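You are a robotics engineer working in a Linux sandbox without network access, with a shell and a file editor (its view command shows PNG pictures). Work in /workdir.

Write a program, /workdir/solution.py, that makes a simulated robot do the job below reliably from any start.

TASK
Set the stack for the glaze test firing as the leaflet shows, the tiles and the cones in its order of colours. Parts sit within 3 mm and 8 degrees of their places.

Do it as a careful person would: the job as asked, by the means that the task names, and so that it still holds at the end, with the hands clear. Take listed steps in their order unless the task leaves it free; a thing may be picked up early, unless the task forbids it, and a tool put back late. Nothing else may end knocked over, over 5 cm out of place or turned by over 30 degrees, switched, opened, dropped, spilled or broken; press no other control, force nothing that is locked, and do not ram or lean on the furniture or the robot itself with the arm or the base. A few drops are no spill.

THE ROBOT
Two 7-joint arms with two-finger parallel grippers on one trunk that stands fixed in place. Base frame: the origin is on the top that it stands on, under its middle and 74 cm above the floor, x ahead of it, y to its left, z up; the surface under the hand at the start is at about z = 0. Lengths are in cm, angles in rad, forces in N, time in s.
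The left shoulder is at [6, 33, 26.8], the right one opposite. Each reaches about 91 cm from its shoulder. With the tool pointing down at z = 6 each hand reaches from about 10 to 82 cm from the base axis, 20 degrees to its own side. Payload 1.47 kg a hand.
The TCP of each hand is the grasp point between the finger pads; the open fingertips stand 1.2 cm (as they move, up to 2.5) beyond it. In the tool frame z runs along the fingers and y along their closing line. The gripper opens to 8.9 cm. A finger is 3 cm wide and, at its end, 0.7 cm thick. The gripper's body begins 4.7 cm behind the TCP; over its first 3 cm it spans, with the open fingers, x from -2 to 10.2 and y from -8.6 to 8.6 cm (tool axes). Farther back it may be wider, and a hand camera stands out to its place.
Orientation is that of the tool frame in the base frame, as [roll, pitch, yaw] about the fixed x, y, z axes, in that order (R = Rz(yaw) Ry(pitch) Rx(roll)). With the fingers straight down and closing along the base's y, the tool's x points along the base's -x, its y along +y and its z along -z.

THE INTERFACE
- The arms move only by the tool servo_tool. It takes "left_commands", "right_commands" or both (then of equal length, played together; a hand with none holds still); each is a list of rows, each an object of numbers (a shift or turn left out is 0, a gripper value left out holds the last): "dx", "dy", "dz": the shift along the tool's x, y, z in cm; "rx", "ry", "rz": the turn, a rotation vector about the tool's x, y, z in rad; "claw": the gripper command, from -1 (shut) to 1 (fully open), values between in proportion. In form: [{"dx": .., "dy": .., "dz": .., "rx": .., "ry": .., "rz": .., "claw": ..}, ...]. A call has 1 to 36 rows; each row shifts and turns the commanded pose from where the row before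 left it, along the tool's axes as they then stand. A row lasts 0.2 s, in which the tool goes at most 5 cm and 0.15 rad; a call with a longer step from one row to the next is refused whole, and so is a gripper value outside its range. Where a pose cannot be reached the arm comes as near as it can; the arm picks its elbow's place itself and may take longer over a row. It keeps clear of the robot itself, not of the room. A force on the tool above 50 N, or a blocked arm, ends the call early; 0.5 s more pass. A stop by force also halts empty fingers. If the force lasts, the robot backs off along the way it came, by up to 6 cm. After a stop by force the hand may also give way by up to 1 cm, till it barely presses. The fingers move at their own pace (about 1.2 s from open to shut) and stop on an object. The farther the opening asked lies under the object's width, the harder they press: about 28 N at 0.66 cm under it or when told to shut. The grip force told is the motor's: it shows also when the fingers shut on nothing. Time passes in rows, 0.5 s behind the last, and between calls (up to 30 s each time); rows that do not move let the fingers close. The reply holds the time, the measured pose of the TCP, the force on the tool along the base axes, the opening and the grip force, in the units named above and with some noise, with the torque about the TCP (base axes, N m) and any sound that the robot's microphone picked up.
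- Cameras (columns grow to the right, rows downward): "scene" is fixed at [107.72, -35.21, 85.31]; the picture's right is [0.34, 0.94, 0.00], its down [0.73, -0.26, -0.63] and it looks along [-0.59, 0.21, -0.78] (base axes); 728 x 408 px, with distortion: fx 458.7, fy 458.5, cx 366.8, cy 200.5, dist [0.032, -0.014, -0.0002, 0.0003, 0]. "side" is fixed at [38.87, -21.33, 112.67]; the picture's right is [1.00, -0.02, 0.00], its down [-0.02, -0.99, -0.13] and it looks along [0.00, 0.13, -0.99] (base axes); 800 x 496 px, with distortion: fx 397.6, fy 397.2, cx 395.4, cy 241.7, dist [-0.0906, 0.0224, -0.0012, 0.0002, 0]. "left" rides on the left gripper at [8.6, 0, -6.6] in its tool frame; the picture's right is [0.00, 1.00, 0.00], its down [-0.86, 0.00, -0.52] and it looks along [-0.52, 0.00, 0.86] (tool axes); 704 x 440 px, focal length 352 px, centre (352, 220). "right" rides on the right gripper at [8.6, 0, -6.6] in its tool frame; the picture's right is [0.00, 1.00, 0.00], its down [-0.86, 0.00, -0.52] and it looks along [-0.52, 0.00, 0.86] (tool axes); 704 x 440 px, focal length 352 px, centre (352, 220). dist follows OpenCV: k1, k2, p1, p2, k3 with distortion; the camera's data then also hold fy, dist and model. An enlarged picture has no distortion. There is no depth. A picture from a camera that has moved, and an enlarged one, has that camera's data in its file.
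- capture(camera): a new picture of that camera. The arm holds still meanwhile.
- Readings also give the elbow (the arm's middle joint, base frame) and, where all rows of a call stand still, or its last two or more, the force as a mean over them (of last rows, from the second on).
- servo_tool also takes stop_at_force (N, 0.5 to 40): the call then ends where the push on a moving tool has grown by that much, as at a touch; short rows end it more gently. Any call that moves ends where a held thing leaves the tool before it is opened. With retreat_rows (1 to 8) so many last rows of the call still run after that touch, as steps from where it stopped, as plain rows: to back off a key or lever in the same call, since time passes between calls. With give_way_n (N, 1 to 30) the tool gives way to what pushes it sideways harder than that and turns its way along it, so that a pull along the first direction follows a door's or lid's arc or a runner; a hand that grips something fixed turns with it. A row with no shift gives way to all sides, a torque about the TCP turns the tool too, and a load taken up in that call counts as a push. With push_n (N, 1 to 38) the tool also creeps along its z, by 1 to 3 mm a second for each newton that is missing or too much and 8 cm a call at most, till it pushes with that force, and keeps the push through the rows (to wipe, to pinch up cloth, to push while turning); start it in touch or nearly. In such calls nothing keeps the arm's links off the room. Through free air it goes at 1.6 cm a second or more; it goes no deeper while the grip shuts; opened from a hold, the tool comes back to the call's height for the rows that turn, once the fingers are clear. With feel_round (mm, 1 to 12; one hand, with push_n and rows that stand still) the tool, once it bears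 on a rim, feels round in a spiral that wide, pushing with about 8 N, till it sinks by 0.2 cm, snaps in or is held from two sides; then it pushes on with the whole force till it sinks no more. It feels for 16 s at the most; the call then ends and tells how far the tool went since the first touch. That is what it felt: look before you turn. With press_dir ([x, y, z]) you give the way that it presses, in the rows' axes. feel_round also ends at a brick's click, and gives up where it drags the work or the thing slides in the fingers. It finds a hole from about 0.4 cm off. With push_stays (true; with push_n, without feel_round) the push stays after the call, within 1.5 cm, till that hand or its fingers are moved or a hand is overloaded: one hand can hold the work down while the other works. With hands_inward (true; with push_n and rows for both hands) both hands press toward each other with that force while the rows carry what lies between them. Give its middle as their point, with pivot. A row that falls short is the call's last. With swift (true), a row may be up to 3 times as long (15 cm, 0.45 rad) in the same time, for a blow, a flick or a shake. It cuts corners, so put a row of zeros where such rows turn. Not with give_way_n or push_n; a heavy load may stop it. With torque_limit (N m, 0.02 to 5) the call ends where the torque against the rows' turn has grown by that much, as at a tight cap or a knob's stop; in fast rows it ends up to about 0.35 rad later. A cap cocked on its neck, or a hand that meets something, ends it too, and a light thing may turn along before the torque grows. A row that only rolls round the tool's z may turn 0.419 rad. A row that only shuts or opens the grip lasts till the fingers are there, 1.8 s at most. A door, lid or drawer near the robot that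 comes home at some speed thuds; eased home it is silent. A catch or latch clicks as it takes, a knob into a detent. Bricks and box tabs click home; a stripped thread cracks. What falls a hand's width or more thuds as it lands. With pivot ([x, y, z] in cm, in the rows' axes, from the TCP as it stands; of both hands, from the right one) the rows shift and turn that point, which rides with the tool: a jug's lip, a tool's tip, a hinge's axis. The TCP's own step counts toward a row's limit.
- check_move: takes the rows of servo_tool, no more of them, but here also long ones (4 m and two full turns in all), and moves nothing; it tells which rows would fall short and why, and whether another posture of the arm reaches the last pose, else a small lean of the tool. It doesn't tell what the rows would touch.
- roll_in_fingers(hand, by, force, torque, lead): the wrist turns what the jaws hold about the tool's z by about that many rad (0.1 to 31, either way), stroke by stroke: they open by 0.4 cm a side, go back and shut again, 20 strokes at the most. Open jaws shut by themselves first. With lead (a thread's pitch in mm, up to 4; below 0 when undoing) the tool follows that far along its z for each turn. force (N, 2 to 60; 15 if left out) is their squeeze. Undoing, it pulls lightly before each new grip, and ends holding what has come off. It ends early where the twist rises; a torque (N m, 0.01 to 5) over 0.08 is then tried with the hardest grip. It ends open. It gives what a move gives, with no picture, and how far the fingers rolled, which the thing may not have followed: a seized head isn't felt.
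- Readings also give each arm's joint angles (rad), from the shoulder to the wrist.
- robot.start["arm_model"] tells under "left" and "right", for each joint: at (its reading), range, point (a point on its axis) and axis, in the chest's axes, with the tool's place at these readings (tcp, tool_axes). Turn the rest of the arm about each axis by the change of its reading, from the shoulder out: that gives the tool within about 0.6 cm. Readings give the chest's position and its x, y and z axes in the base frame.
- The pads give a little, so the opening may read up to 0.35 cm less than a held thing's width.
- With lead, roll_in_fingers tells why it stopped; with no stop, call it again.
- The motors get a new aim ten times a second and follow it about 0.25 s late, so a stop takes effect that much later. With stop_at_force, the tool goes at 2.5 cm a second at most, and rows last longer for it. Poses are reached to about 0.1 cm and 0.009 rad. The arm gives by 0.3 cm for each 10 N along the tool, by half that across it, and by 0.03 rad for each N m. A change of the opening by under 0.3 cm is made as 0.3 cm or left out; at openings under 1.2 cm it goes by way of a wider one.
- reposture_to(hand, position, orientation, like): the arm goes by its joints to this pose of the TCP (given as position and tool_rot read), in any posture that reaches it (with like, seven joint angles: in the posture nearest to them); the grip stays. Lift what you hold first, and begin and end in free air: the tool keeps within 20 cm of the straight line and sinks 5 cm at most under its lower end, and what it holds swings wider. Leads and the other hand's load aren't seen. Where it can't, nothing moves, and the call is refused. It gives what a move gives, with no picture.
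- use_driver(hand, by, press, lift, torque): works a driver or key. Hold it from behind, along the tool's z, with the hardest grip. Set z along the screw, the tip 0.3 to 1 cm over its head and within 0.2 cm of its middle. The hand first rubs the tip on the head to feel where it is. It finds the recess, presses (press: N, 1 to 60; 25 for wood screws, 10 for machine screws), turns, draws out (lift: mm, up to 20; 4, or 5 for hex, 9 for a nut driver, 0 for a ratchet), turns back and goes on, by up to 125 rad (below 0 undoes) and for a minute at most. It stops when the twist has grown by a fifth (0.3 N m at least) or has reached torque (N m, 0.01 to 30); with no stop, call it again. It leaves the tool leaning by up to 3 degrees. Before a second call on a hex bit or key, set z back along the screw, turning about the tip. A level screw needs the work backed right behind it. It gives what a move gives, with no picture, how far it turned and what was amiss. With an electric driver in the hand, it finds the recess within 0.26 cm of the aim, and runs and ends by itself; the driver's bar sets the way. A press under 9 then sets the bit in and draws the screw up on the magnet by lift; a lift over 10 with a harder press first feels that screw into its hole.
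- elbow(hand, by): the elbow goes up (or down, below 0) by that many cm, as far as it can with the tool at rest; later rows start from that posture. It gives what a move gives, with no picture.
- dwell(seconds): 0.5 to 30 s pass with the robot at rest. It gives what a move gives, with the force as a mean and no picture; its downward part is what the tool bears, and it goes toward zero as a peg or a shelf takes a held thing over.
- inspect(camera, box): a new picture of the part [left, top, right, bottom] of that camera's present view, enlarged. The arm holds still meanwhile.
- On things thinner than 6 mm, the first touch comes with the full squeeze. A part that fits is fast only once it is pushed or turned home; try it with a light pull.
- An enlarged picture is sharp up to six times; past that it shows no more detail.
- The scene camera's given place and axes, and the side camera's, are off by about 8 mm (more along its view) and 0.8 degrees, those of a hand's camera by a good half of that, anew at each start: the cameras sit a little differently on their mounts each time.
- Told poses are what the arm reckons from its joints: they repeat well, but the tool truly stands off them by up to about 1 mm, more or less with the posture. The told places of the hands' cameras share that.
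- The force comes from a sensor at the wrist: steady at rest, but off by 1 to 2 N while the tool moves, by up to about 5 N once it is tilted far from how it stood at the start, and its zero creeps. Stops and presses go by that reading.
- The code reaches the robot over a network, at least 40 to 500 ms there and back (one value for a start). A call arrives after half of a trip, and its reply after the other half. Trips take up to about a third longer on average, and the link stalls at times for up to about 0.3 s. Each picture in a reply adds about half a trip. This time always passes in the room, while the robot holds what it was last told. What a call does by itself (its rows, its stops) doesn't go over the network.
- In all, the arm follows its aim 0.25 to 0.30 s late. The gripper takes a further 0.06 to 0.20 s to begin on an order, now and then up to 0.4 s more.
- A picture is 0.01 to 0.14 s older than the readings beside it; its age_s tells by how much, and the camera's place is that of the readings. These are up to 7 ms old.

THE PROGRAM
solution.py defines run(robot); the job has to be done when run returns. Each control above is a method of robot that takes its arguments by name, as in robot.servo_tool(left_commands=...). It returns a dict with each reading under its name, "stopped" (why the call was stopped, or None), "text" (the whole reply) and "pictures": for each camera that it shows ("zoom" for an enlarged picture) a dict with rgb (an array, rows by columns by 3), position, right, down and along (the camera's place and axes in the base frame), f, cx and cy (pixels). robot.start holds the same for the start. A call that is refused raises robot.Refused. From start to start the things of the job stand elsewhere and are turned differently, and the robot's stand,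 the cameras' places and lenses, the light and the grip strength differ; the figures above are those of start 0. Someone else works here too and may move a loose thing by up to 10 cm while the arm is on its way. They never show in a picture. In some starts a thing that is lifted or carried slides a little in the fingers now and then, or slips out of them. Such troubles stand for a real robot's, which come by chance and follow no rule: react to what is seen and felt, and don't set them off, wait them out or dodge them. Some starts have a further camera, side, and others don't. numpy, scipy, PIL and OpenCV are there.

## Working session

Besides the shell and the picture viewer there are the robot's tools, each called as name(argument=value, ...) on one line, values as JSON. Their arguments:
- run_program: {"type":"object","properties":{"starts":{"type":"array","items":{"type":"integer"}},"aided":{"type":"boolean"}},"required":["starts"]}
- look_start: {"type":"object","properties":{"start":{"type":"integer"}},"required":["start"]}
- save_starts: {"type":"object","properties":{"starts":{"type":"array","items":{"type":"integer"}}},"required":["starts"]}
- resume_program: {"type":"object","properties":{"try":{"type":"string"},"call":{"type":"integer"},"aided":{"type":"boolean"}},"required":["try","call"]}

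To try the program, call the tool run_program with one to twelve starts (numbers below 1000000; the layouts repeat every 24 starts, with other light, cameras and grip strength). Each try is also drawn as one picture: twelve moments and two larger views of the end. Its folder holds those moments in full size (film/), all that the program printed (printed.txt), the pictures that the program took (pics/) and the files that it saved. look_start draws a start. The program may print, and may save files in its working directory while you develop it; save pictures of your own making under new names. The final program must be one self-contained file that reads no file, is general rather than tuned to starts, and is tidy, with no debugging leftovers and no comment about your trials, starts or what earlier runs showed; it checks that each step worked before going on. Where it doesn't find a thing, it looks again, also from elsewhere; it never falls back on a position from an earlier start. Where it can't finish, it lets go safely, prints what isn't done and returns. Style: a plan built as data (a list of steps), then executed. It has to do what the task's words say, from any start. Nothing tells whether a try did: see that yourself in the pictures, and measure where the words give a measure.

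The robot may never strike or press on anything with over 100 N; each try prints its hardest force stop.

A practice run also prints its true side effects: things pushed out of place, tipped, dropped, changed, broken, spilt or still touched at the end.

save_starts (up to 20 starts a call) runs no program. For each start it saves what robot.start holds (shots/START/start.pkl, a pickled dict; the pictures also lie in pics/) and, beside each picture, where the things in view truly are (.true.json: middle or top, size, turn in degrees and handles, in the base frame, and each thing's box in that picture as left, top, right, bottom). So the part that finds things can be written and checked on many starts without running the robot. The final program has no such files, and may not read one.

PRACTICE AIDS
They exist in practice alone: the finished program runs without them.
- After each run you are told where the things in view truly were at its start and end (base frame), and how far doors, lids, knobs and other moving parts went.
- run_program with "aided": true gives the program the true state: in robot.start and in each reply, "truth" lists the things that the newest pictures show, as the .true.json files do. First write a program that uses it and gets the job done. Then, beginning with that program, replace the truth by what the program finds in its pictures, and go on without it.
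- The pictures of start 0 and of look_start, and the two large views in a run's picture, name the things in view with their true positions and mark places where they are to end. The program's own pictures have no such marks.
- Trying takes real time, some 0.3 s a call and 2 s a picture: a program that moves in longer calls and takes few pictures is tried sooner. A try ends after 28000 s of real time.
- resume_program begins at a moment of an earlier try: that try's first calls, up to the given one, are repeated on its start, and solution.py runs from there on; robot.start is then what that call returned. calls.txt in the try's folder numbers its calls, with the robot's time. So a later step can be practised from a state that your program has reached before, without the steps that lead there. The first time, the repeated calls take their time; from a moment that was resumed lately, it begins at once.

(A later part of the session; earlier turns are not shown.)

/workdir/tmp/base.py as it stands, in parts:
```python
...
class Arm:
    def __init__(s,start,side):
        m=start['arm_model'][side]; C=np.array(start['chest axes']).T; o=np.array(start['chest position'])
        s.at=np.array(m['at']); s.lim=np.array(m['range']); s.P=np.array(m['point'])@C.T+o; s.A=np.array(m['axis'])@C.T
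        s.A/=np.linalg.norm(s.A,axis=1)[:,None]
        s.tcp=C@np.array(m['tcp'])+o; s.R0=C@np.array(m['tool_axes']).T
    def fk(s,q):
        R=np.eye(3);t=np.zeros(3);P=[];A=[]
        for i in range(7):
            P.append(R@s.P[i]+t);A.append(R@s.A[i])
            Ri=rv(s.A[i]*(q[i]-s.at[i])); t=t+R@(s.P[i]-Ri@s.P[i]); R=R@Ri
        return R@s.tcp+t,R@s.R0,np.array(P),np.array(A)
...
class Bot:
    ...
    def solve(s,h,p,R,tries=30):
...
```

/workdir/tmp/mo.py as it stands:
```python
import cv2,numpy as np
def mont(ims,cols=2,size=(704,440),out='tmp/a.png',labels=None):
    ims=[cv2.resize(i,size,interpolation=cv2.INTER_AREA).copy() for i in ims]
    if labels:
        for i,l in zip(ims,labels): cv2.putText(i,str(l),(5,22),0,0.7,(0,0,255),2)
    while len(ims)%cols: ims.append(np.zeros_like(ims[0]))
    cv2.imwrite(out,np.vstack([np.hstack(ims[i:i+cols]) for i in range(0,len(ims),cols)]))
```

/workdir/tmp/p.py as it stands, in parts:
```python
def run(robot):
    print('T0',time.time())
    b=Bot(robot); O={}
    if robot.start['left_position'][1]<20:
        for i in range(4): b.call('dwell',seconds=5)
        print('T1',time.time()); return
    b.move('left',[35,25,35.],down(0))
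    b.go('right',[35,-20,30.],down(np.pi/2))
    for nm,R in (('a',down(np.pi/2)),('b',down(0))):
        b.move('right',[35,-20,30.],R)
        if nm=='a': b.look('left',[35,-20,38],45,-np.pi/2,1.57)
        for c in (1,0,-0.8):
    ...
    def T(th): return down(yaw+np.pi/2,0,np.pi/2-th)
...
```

View /workdir/tmp/a.png

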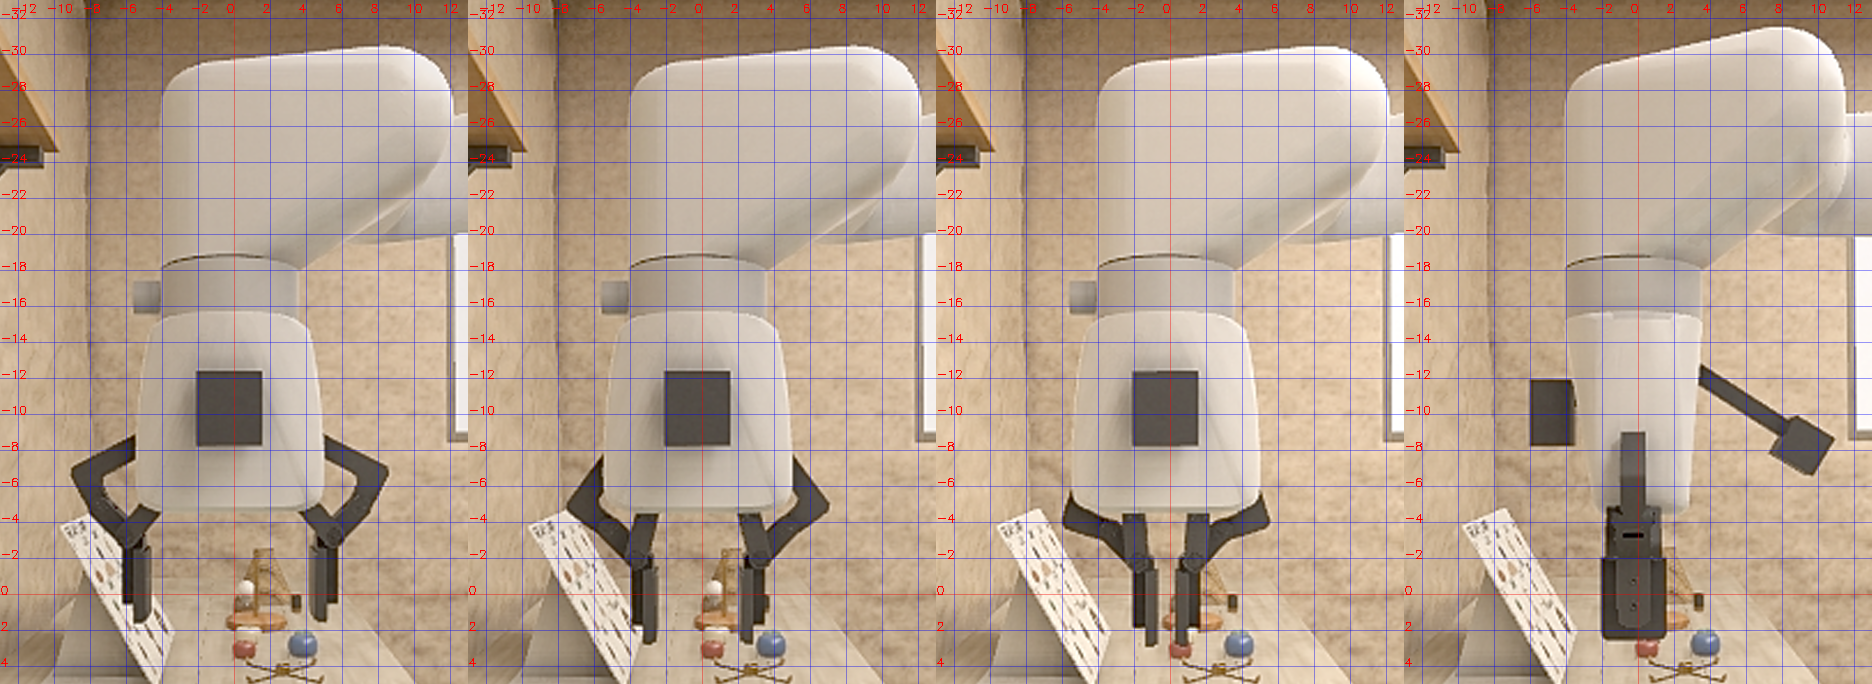

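```bash
cd /workdir
python3 -c "
import cv2,numpy as np,pickle
def g(s,c):
    im=pickle.load(open(f'shots/{s}/start.pkl','rb'))['pictures'][c]['rgb'][...,::-1].copy()
    im=cv2.resize(im,None,fx=1.2,fy=1.2); o=np.zeros((600,960,3),'u1'); o[:im.shape[0],:im.shape[1]]=im; return o
cv2.imwrite('tmp/a.png',np.vstack([np.hstack([g(6,'side'),g(6,'scene')]),np.hstack([g(9,'side'),g(9,'scene')])]))
"
```

```text
(no output)
```

View /workdir/tmp/a.png

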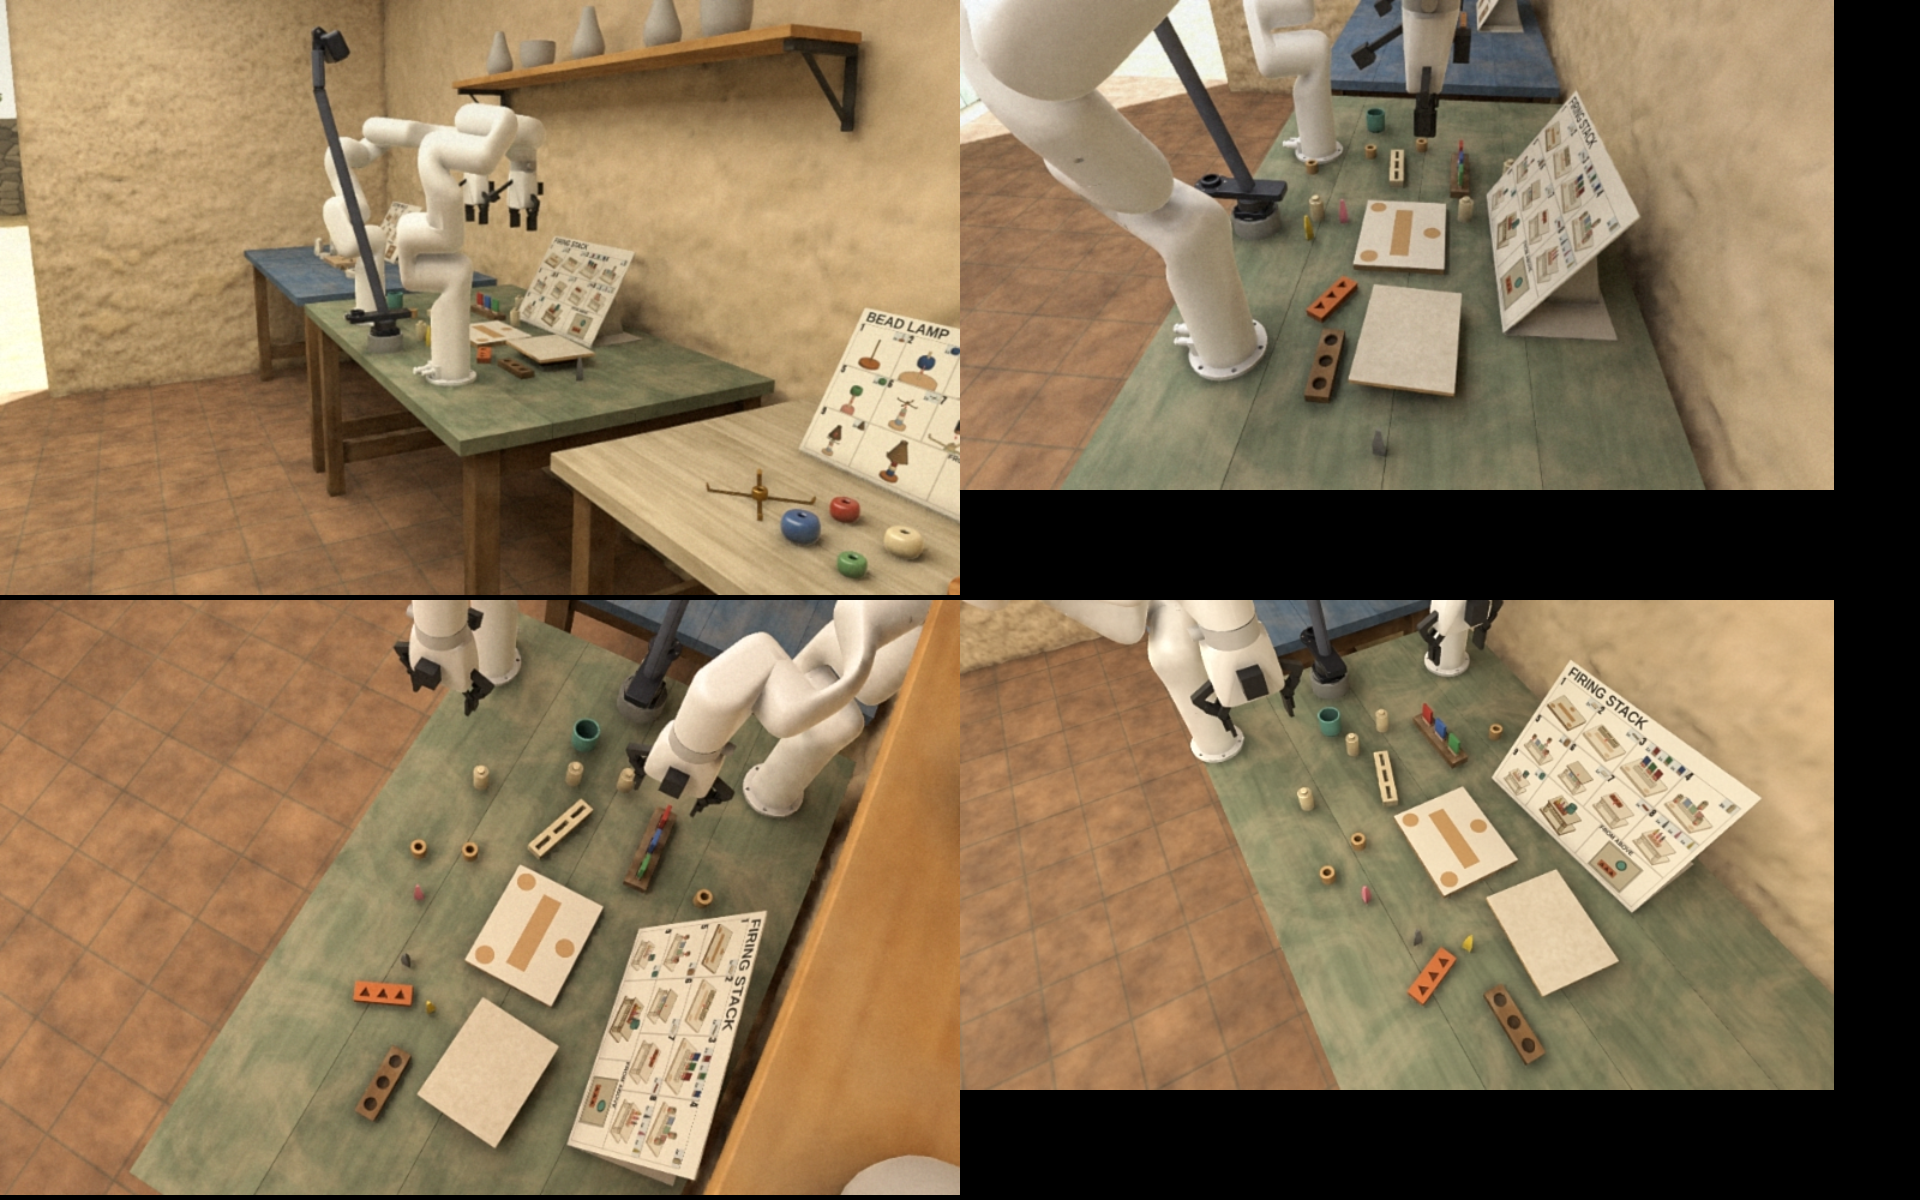

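```bash
cd /workdir && cat > tmp/m3.py <<'E'
import numpy as np,cv2,pickle
def ray(s,c,u,v):
    p=pickle.load(open(f'shots/{s}/start.pkl','rb'))['pictures'][c]
    u=(u-(960 if c=='scene' else 0))/1.2; v=(v-(600 if s==9 else 0))/1.2
    K=np.array([[p['f'],0,p['cx']],[0,p['fy'],p['cy']],[0,0,1]]);x,y=cv2.undistortPoints(np.array([[[u,v]]]),K,p['dist'])[0,0]
    d=p['along']+x*p['right']+y*p['down'];return p['position'],d/np.linalg.norm(d)
def tri(s,a,b):
    A=0;B=0
    for o,d in(ray(s,'side',*a),ray(s,'scene',*b)):
        M=np.eye(3)-np.outer(d,d);A=A+M;B=B+M@o
    return np.linalg.solve(A,B).round(1)
def pl(s,c,u,v,ax=2,val=0):
    o,d=ray(s,c,u,v);return (o+d*(val-o[ax])/d[ax]).round(1)
print('leaf9',tri(9,(767,911),(1570,660)),tri(9,(714,1180),(1760,798)),tri(9,(638,927),(1492,777)),tri(9,(568,1144),(1632,911)))
print('leaf6',tri(6,(554,235),(1576,91)),tri(6,(634,252),(1640,216)),tri(6,(518,317),(1487,194)),tri(6,(593,347),(1503,333)),'foot',pl(6,'scene',1616,339))
print('table6',pl(6,'side',461,444),pl(6,'side',774,381),pl(6,'scene',1705,489),pl(6,'scene',1562,103),pl(6,'scene',1287,97),pl(6,'scene',1063,489))
print('table9',pl(9,'side',130,1170),pl(9,'side',855,762),pl(9,'side',515,612),pl(9,'scene',1833,985),pl(9,'scene',1339,1089))
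for x in(76,80):print('shelf',pl(6,'side',861,42,0,x),pl(6,'side',848,131,0,x),pl(6,'side',503,108,0,x))
print('shelf front',pl(6,'side',790,36,0,58),pl(6,'side',453,86,0,58))
print('pole',pl(6,'side',320,90,1,0),pl(6,'side',380,310,1,0),pl(6,'side',348,320,1,0),pl(6,'side',414,313,1,0),pl(6,'side',385,337,1,0),pl(6,'scene',1287,185,1,0),pl(6,'scene',1197,186,1,0),pl(6,'scene',1160,25,1,0),pl(6,'scene',1247,188,1,0),pl(6,'scene',1235,228),pl(6,'scene',1281,226))
print('armbase',pl(6,'scene',1189,356,2,.6),pl(6,'scene',1267,345,2,.6),pl(6,'scene',1174,338,1,-33))
print('stand',pl(6,'scene',1304,397,2,2.4),pl(6,'scene',1329,400,2,2.4),pl(6,'scene',1345,331,2,2.4))
E
python3 tmp/m3.py
```

```text
leaf9 [46.4 34.7 28.4] [86.2 43.3 24.9] [48.9 19.4  4.5] [89.1 25.   3.3]
leaf6 [63.5 13.5 26.1] [ 65.9 -26.1  26. ] [49.8 13.3  0.3] [ 51.8 -27.3   0.3] foot [ 70.  -25.4   0. ]
table6 [ -8.6 -73.6   0. ] [ 75.5 -72.    0. ] [ 76. -49.   0.] [73.3 65.8  0. ] [-11.8  60.7   0. ] [ -6.4 -58.3   0. ]
table9 [130.4 -39.5   0. ] [-9.9 46.   0. ] [ -9.9 -36.6   0. ] [116.8  48.9   0. ] [ 89.7 -37.7   0. ]
shelf [ 76.  -87.7  78.1] [ 76.  -86.2  59.8] [76.  75.5 69.1]
shelf [ 80.  -84.6  78.6] [ 80.  -83.   59.9] [80.  83.3 69.4]
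shelf front [ 58.  -85.2  78.2] [58.  83.9 77.7]
pole [-15.6   0.   70. ] [-0.8  0.  10.1] [-10.2   0.    8.2] [9.3 0.  8.2] [0.4 0.  2.1] [7.4 0.  9.1] [-12.3   0.    7.3] [-9.5  0.  39.8] [-1.4  0.   7.7] [-4.2 -4.1  0. ] [ 5.3 -2.3  0. ]
armbase [  0.9 -37.1   0.6] [ 12.6 -33.7   0.6] [ -4.  -33.   -0.7]
stand [ 21.7 -43.4   2.4] [ 25.4 -43.5   2.4] [ 25.2 -30.8   2.4]
```

```bash
cd /workdir
python3 -c "
import sys;sys.path.insert(0,'tmp')
from base import *
np.set_printoptions(suppress=True,precision=2,linewidth=150)
for s in (0,7):
  st=pickle.load(open(f'shots/{s}/start.pkl','rb'))
  for h in('left','right'):
    a=Arm(st,h);p,R,P,A=a.fk(np.zeros(7));print(h,p,R.round(3).tolist());print(np.c_[P,A])
    print(np.array(st['arm_model'][h]['at'])-st[h+'_joint angles'])
"
python3 - <<'E'
import re,sys
sys.path.insert(0,'/workdir/tmp')
from base import *
st=pickle.load(open('/workdir/shots/0/start.pkl','rb'));a=Arm(st,'right')
for q,p in(([1.607,-0.278,-1.098,2.187,-0.279,1.105,-2.484],[45.01,-15.04,22.04]),([0.757,0.665,-0.559,1.426,0.407,1.45,-3.005],[56.98,-11.41,14.1]),([-1.436,0.572,0.677,2.365,0.616,1.307,2.053],[36.46,-36.49,7.63])): print(a.fk(q)[0]-p)
E
```

```text
left [ -4.1   32.99 115.05] [[-1.0, -0.0, -0.0], [0.0, -1.0, -0.0], [-0.0, -0.0, 1.0]]
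[[  6.    33.    26.8    0.     0.    -1.  ]
 [  6.    33.    26.8    0.     1.     0.  ]
 [  6.    32.99  56.1    0.    -0.    -1.  ]
 [ 11.24  33.    56.11   0.     1.    -0.  ]
 [  3.49  33.    90.37  -0.    -0.    -1.  ]
 [  3.49  33.    90.37   0.     1.     0.  ]
 [ -4.1   32.99 100.07   0.     0.    -1.  ]]
[ 0.  0. -0.  0. -0. -0.  0.]
right [ -4.12 -33.01 115.04] [[-1.0, -0.0, -0.0], [0.0, -1.0, -0.0], [-0.0, -0.0, 1.0]]
[[  5.98 -33.    26.8    0.     0.     1.  ]
 [  5.98 -33.    26.8    0.     1.     0.  ]
 [  5.98 -33.01  56.11  -0.     0.     1.  ]
 [ 11.23 -33.01  56.1    0.     1.    -0.  ]
 [  3.48 -33.    90.35  -0.    -0.     1.  ]
 [  3.48 -33.    90.35  -0.     1.     0.  ]
 [ -4.11 -33.   100.06  -0.    -0.     1.  ]]
[ 0.  0. -0.  0.  0. -0.  0.]
left [ -4.08  32.98 115.03] [[-1.0, -0.0, 0.0], [0.0, -1.0, -0.0], [0.0, -0.0, 1.0]]
[[  6.02  32.99  26.79   0.     0.    -1.  ]
 [  6.02  32.99  26.79   0.     1.     0.  ]
 [  6.02  32.99  56.09   0.    -0.    -1.  ]
 [ 11.28  32.99  56.09   0.     1.     0.  ]
 [  3.52  32.99  90.35  -0.     0.    -1.  ]
 [  3.52  32.99  90.35   0.     1.     0.  ]
 [ -4.08  32.98 100.05  -0.     0.    -1.  ]]
[ 0.  0.  0. -0.  0. -0. -0.]
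right [ -4.11 -33.01 115.03] [[-1.0, -0.0, 0.0], [0.0, -1.0, -0.0], [0.0, -0.0, 1.0]]
[[  6.   -33.01  26.79   0.     0.     1.  ]
 [  6.   -33.01  26.79   0.     1.     0.  ]
 [  6.   -33.01  56.09   0.    -0.     1.  ]
 [ 11.24 -33.02  56.09   0.     1.     0.  ]
 [  3.5  -33.01  90.35   0.     0.     1.  ]
 [  3.5  -33.01  90.35   0.     1.    -0.  ]
 [ -4.11 -33.01 100.05   0.    -0.     1.  ]]
[ 0. -0. -0. -0.  0.  0.  0.]
[ 0.0011087  -0.07570992 -0.02450183]
[ 0.04719084 -0.09659972 -0.01104499]
[-0.02178339 -0.08610846 -0.03453376]
```

```bash
mkdir -p /workdir/src && cd /workdir && cat > src/00_head.py <<'E'
"""Sets the stack for the glaze test firing, as the leaflet shows it.

The hand cameras survey the table and are calibrated on the marked shelf. Each part is
then found again from close by, gripped, measured in the fingers, set down under a force
guard and checked in a last picture. Lengths are in cm, angles in rad; a pose is a 4 x 4
matrix in the base frame.
"""
import itertools
from collections import namedtuple

import cv2
import numpy as np
from scipy.ndimage import gaussian_filter1d
from scipy.optimize import least_squares
from scipy.sparse.csgraph import dijkstra
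from scipy.spatial import ConvexHull
from scipy.spatial.transform import Rotation

HANDS = ("left", "right")


class Trouble(Exception):
    """A step did not go as planned."""


E
cat > src/10_geometry.py <<'E'
# ---------------------------------------------------------------------------- geometry

def spin(axis, angle):
    """Rotation matrices about the x (0), y (1) or z (2) axis, for an array of angles."""
    angle = np.asarray(angle, float)
    i, j = (axis + 1) % 3, (axis + 2) % 3
    matrix = np.zeros(angle.shape + (3, 3))
    matrix[..., axis, axis] = 1
    matrix[..., i, i] = matrix[..., j, j] = np.cos(angle)
    matrix[..., j, i] = np.sin(angle)
    matrix[..., i, j] = -matrix[..., j, i]
    return matrix


def frame(rotation=np.eye(3), position=(0, 0, 0)):
    """Poses from rotations and positions."""
    rotation, position = np.asarray(rotation, float), np.asarray(position, float)
    pose = np.zeros(np.broadcast_shapes(rotation.shape[:-2], position.shape[:-1]) + (4, 4))
    pose[..., :3, :3], pose[..., :3, 3], pose[..., 3, 3] = rotation, position, 1
    return pose


def at(x=0.0, y=0.0, z=0.0, yaw=0.0):
    """An upright pose."""
    return frame(spin(2, yaw), (x, y, z))


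def twist(six):
    """The pose for a shift and a rotation vector."""
    return frame(cv2.Rodrigues(np.array(six[3:], float))[0], six[:3])


def inverse(pose):
    return np.linalg.inv(pose)


def apply(pose, points):
    """Points (n, 3) carried by poses (..., 4, 4), as (..., n, 3)."""
    return points @ np.swapaxes(pose[..., :3, :3], -1, -2) + pose[..., None, :3, 3]


def rotation_vector(rotation):
    vectors = Rotation.from_matrix(rotation.reshape(-1, 3, 3)).as_rotvec()
    return vectors.reshape(rotation.shape[:-1])


def yaw_of(pose):
    return np.arctan2(pose[1, 0], pose[0, 0])


def wrap(angle, period=2 * np.pi):
    return (angle + period / 2) % period - period / 2


def length(vectors):
    return np.linalg.norm(vectors, axis=-1)


def gap(a, b):
    """The distance and the angle between poses."""
    trace = np.sum(a[..., :3, :3] * b[..., :3, :3], axis=(-1, -2))
    return length(a[..., :3, 3] - b[..., :3, 3]), np.arccos(np.clip((trace - 1) / 2, -1, 1))


def between(a, b, share):
    """The pose that share of the way from a to b."""
    turn = rotation_vector(np.swapaxes(a[..., :3, :3], -1, -2) @ b[..., :3, :3])
    part = Rotation.from_rotvec(turn.reshape(-1, 3) * share).as_matrix()
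    return frame(a[..., :3, :3] @ part.reshape(turn.shape + (3,)),
                 a[..., :3, 3] + share * (b[..., :3, 3] - a[..., :3, 3]))


def pointing(yaw, tilt=0.0, roll=0.0):
    """Tool axes, fingers down, the hand camera facing yaw; tilt swings the fingers that way."""
    return spin(2, yaw) @ spin(1, -np.asarray(tilt)) @ spin(0, roll) @ np.diag([-1.0, 1, -1])


def ring(radius, z, x=0.0, y=0.0, corners=32, start=0.0):
    angles = start + np.arange(corners) * 2 * np.pi / corners
    return np.c_[x + radius * np.cos(angles), y + radius * np.sin(angles), np.full(corners, z)]


def cylinder(radius, bottom, top, **shape):
    return np.vstack([ring(radius, bottom, **shape), ring(radius, top, **shape)])


def box(xs, ys, zs):
    return np.array(list(itertools.product(xs, ys, zs)), float)


def slab(size_x, size_y, zs, x=0.0):
    return box((x - size_x / 2, x + size_x / 2), (-size_y / 2, size_y / 2), zs)


class Solid:
    """A convex solid, kept as its corners and the planes of its faces."""

    def __init__(self, corners, planes=None):
        if planes is None:
            planes = np.unique(ConvexHull(corners).equations.round(5), axis=0)
        self.corners, self.planes = corners, planes
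        self.low, self.high = corners.min(0), corners.max(0)

    def moved(self, pose):
        return Solid(apply(pose, self.corners), self.planes @ inverse(pose))

    def distance(self, points):
        """How far the points lie outside (never too much), negative inside."""
        return (self.planes[:, :3] @ points.T + self.planes[:, 3:]).max(0)

    def hides(self, eye, points, grown=0.0):
        """Whether the line from the eye to each point passes through the solid."""
        near = (self.planes[:, :3] @ eye + self.planes[:, 3] - grown)[:, None]
        slope = self.planes[:, :3] @ (points - eye).T
        slope[np.abs(slope) < 1e-9] = 1e-9
        cross = -near / slope
        return np.where(slope < 0, cross, 0).max(0) < np.where(slope > 0, cross, 1).min(0).clip(max=1)


E
cat > src/20_arm.py <<'E'
# --------------------------------------------------------------------------- the robot

FULL_OPENING = 8.9
# Spheres that cover an arm, as (link, from, to, radius, count) in the axes of each link.
ARM_SPHERES = [
    (1, (0, 0, -22), (0, 0, -1), 5.6, 5), (1, (0, -2, 0), (0, -2, 0), 6.2, 1),
    (2, (0, 5.5, 0), (0, 4.5, 8), 6.0, 2), (2, (0, 1.5, 13), (0, 0, 22), 5.4, 3),
    (3, (2.5, 0, 26), (5.25, -2, 29.3), 5.8, 2),
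    (4, (0, 5.5, 0), (-6, 2, 9), 5.6, 3), (4, (-7.75, 0, 14), (-7.75, 0, 19), 4.8, 2),
    (5, (0, 3, -10), (0, 5.5, 0), 4.8, 3),
    (6, (0, -1, 0), (-7.6, 0, 0.5), 5.0, 3), (6, (-7.6, 0, 5), (-7.6, 0, 8), 4.4, 2),
]


def fingertip_reach(width):
    """How far the fingertips stand beyond the TCP at an opening."""
    return np.sqrt(5.5 ** 2 - (width / 2 - 0.9) ** 2) - 3.0


def finger_solids(width):
    """Pad, finger and knuckle on either side, in tool axes."""
    tip, inner = fingertip_reach(width), width / 2
    elbow_y, elbow_z = inner + 5.25 - 0.1 * width, -3.4 - 0.4 * width
    shapes = [
        np.vstack([box((-1.6, 1.6), (inner, inner + 0.7), (tip,)),
                   box((-1.6, 1.6), (inner, inner + 1.3), (tip - 1.0, tip - 4.1))]),
        box((-1.6, 1.6), (inner + 0.5, inner + 2.0), (tip - 3.8, -4.8)),
        np.vstack([box((-0.7, 0.7), (inner + 1.5,), (tip - 4.0,)),
                   box((-0.7, 0.7), (elbow_y,), (elbow_z + 0.3, elbow_z - 0.5)),
                   box((-0.7, 0.7), (4.5,), (-5.0, elbow_z - 2.0))]),
    ]
    return [Solid(shape * (1, side, 1)) for shape in shapes for side in (1, -1)]


HAND_SOLIDS = [Solid(corners) for corners in (
    np.vstack([slab(4.8, 9.8, (-4.8,)), slab(5.8, 10.4, (-9,)), slab(7.5, 8.8, (-15.6,))]),
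    box((-5.8, -3.0), (-1.8, 1.8), (-8.2, -12.0)),
    np.vstack([box((7.5, 10.9), (-1.3, 1.3), (-6.6, -10.0)), box((3.0,), (-0.5, 0.5), (-12.8,))]),
    box((-1, 1), (-5.6, 5.6), (-15.6, -17.6)),
)]


def skin(solids, spacing):
    """Points about that far apart along all lines between the corners of the solids."""
    points = []
    for solid in solids:
        lines = [np.linspace(a, b, int(length(b - a) / spacing) + 2)
                 for a, b in itertools.combinations(solid.corners, 2)]
        inner = np.vstack(lines)
        inner = inner[solid.distance(inner) > -0.05]
        inner = np.vstack([solid.corners, inner])
        first = np.unique(np.floor(inner / spacing), axis=0, return_index=True)[1]
        points.append(inner[np.union1d(first, np.arange(len(solid.corners)))])
    return np.vstack(points)


HAND_SKIN = skin(HAND_SOLIDS, 2.4)


class Arm:
    """Kinematics of one arm. Its joints turn about z, y, z, y, z, y, z when it is upright."""

    def __init__(self, start, hand):
        model = start["arm_model"][hand]
        chest = np.array(start["chest axes"]).T
        points = np.array(model["point"]) @ chest.T + start["chest position"]
        axes = np.array(model["axis"]) @ chest.T
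        tool = frame(chest @ np.array(model["tool_axes"]).T,
                     chest @ model["tcp"] + start["chest position"])
        for joint in range(6, -1, -1):
            back = Rotation.from_rotvec(-model["at"][joint] * axes[joint]).as_matrix()
            undo = frame(back, points[joint] - back @ points[joint])
            points[joint:], axes[joint:] = apply(undo, points[joint:]), axes[joint:] @ back.T
            tool = undo @ tool
        self.sign = np.sign(axes.sum(1))
        self.limits = np.sort(np.array(model["range"]) * self.sign[:, None], axis=1)
        self.shoulder = points[1]
        self.upper, self.fore, self.wrist = (
            (b - a) * (1, 0, 1) for a, b in
            ((points[1], points[3]), (points[3], points[5]), (points[5], tool[:3, 3])))
        self.tool_axes = tool[:3, :3].round()
        self.links = np.concatenate([[s[0]] * s[4] for s in ARM_SPHERES])
        self.centres = np.vstack([np.linspace(s[1], s[2], s[4]) for s in ARM_SPHERES])
        self.radii = np.concatenate([[s[3]] * s[4] for s in ARM_SPHERES])

    def chain(self, q):
        """For postures (n, 7): the axes and origin of each link, and the tool's pose."""
        turns = [spin(2, q[:, 0])]
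        for joint in range(1, 7):
            turns.append(turns[-1] @ spin(1 if joint % 2 else 2, q[:, joint]))
        shoulder = np.broadcast_to(self.shoulder, (len(q), 3))
        elbow = shoulder + turns[2] @ self.upper
        wrist = elbow + turns[3] @ self.fore
        tcp = wrist + turns[5] @ self.wrist
        origins = np.stack([shoulder, shoulder, shoulder, elbow, wrist, wrist, tcp], 1)
        return np.stack(turns, 1), origins, frame(turns[6] @ self.tool_axes, tcp)

    def tool(self, q):
        return self.chain(np.atleast_2d(q))[2].reshape(np.shape(q)[:-1] + (4, 4))

    def spheres(self, q):
        """The centres of the covering spheres (n, m, 3), and the tool's pose."""
        turns, origins, tool = self.chain(q)
        link = self.links - 1
        return origins[:, link] + np.einsum("nmij,mj->nmi", turns[:, link], self.centres), tool

    def room_in_joints(self, q):
        return np.minimum(q - self.limits[:, 0], self.limits[:, 1] - q).min(-1)

    def postures(self, poses, samples=48):
        """Postures that reach the poses, for many angles of the last joint: (pose index, q)."""
        last = np.tile(np.linspace(*self.limits[6] * 0.97, samples), len(poses))
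        index = np.repeat(np.arange(len(poses)), samples)
        sixth = poses[index, :3, :3] @ self.tool_axes.T @ spin(2, -last)
        reach = poses[index, :3, 3] - sixth @ self.wrist - self.shoulder
        upper, fore = length(self.upper), length(self.fore)
        bend = (length(reach) ** 2 - upper ** 2 - fore ** 2) / (2 * upper * fore)
        index, last, sixth, reach, bend = (
            a[np.abs(bend) < 1] for a in (index, last, sixth, reach, bend))
        elbow = (np.arccos(bend) + np.arctan2(self.upper[0], self.upper[2])
                 - np.arctan2(self.fore[0], self.fore[2]))
        span = self.upper + spin(1, elbow) @ self.fore
        lean = np.arctan2(span[:, 0], span[:, 2])
        line = (spin(2, np.arctan2(reach[:, 1], reach[:, 0]))
                @ spin(1, np.arccos(reach[:, 2] / length(reach))))
        # The elbow swivels about that line until the forearm is square to the sixth axis.
        x, y, z = np.einsum("nji,nj->in", line, sixth[:, :, 1])
        ratio = -z / (np.tan(elbow - lean) * np.hypot(x, y) + 1e-12)
        found = []
        for side, flip in itertools.product((1, -1), repeat=2):
            swivel = np.arctan2(y, x) + side * np.arccos(ratio.clip(-1, 1))
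            third = line @ spin(2, swivel) @ spin(1, -lean)
            rest = np.swapaxes(third @ spin(1, elbow), 1, 2) @ sixth
            q = np.c_[np.arctan2(flip * third[:, 1, 2], flip * third[:, 0, 2]),
                      flip * np.arccos(third[:, 2, 2].clip(-1, 1)),
                      np.arctan2(flip * third[:, 2, 1], -flip * third[:, 2, 0]), elbow,
                      np.arctan2(-rest[:, 0, 1], rest[:, 1, 1]),
                      np.arctan2(-rest[:, 2, 0], rest[:, 2, 2]), last]
            good = (np.abs(ratio) < 1) & (self.room_in_joints(q) > 0.06)
            found.append((index[good], q[good]))
        return tuple(np.concatenate(column) for column in zip(*found))

    def follow(self, q, poses, rounds=3):
        """The postures after small steps to the poses with the least joint motion."""
        for _ in range(rounds):
            turns, origins, tool = self.chain(q)
            axes = np.stack([turns[:, j, :, 1 if j % 2 else 2] for j in range(7)], 1)
            jacobian = np.concatenate([np.cross(axes, tool[:, None, :3, 3] - origins), 20 * axes], 2)
            turn = np.cross(tool[:, :3, :3], poses[:, :3, :3], axis=1).sum(2) / 2
            error = np.concatenate([poses[:, :3, 3] - tool[:, :3, 3], 20 * turn], 1)
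            normal = np.swapaxes(jacobian, 1, 2) @ jacobian + 0.3 * np.eye(6)
            step = (jacobian @ np.linalg.solve(normal, error[..., None]))[..., 0]
            q = q + step.clip(-0.4, 0.4)
        return q


E
cat > tmp/t1.py <<'E'
import pickle,time
exec(''.join(open(f'src/{n}.py').read() for n in('00_head','10_geometry','20_arm')))
import sys;sys.path.insert(0,'tmp')
from mo import mont
st=pickle.load(open('shots/0/start.pkl','rb'))
print(len(HAND_SKIN),len(skin(finger_solids(4),1.0)))
for h in HANDS:
    a=Arm(st,h);q=np.array(st[h+'_joint angles'])*a.sign;T=a.tool(q);print(T.round(2)[:3,3],st[h+'_position'],a.upper,a.fore,a.wrist)
    t=time.time();i,Q=a.postures(np.repeat(T[None],200,0));print(time.time()-t,len(Q)/200,np.abs(a.tool(Q)-T).max())
    print(np.abs(a.tool(a.follow(q[None],(at(2,1,-1,0.02)@T)[None]))-at(2,1,-1,0.02)@T).max())
ims=[]
for s,c in((20,'side'),(4,'side'),(1,'side'),(23,'scene'),(19,'side'),(22,'side')):
    st=pickle.load(open(f'shots/{s}/start.pkl','rb'));p=st['pictures'][c];im=p['rgb'][...,::-1].copy()
    K=np.array([[p['f'],0,p['cx']],[0,p['fy'],p['cy']],[0,0,1]]);im=cv2.undistort(im,K,p['dist']);im=cv2.resize(im,None,fx=2,fy=2)
    for h in HANDS:
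        a=Arm(st,h);q=np.array(st[h+'_joint angles'])*a.sign;C,T=a.spheres(q[None])
        for x,r,l in list(zip(C[0],a.radii,a.links))+[(x,.1,7) for x in apply(T[0],np.vstack([HAND_SKIN,skin(finger_solids(8.9),1.5)]))]:
            d=x-p['position'];z=d@p['along'];cv2.circle(im,(int(2*(p['cx']+p['f']*d@p['right']/z)),int(2*(p['cy']+p['f']*d@p['down']/z))),int(2*r*p['f']/z),[(255,0,0),(0,160,0),(0,0,255)][l%3],2 if l<7 else 1)
    ims.append(im)
mont(ims,2,(960,590))
E
python3 tmp/t1.py
```

```text
152 221
[37.36 11.52 34.23] [37.38, 11.51, 34.18] [ 5.24746458 -0.         29.30928058] [-7.75302515  0.         34.25762324] [-7.59124263 -0.         24.67951416]
0.03310036659240723 51.0 1.3358203432289883e-11
1.5881332871003906e-07
[ 39.47 -24.17  29.79] [39.48, -24.16, 29.73] [ 5.24965192 -0.         29.30157334] [-7.75246057  0.         34.25320426] [-7.59818653 -0.         24.68038361]
0.03153562545776367 67.0 1.1510792319313623e-11
1.2903652475415583e-06
```

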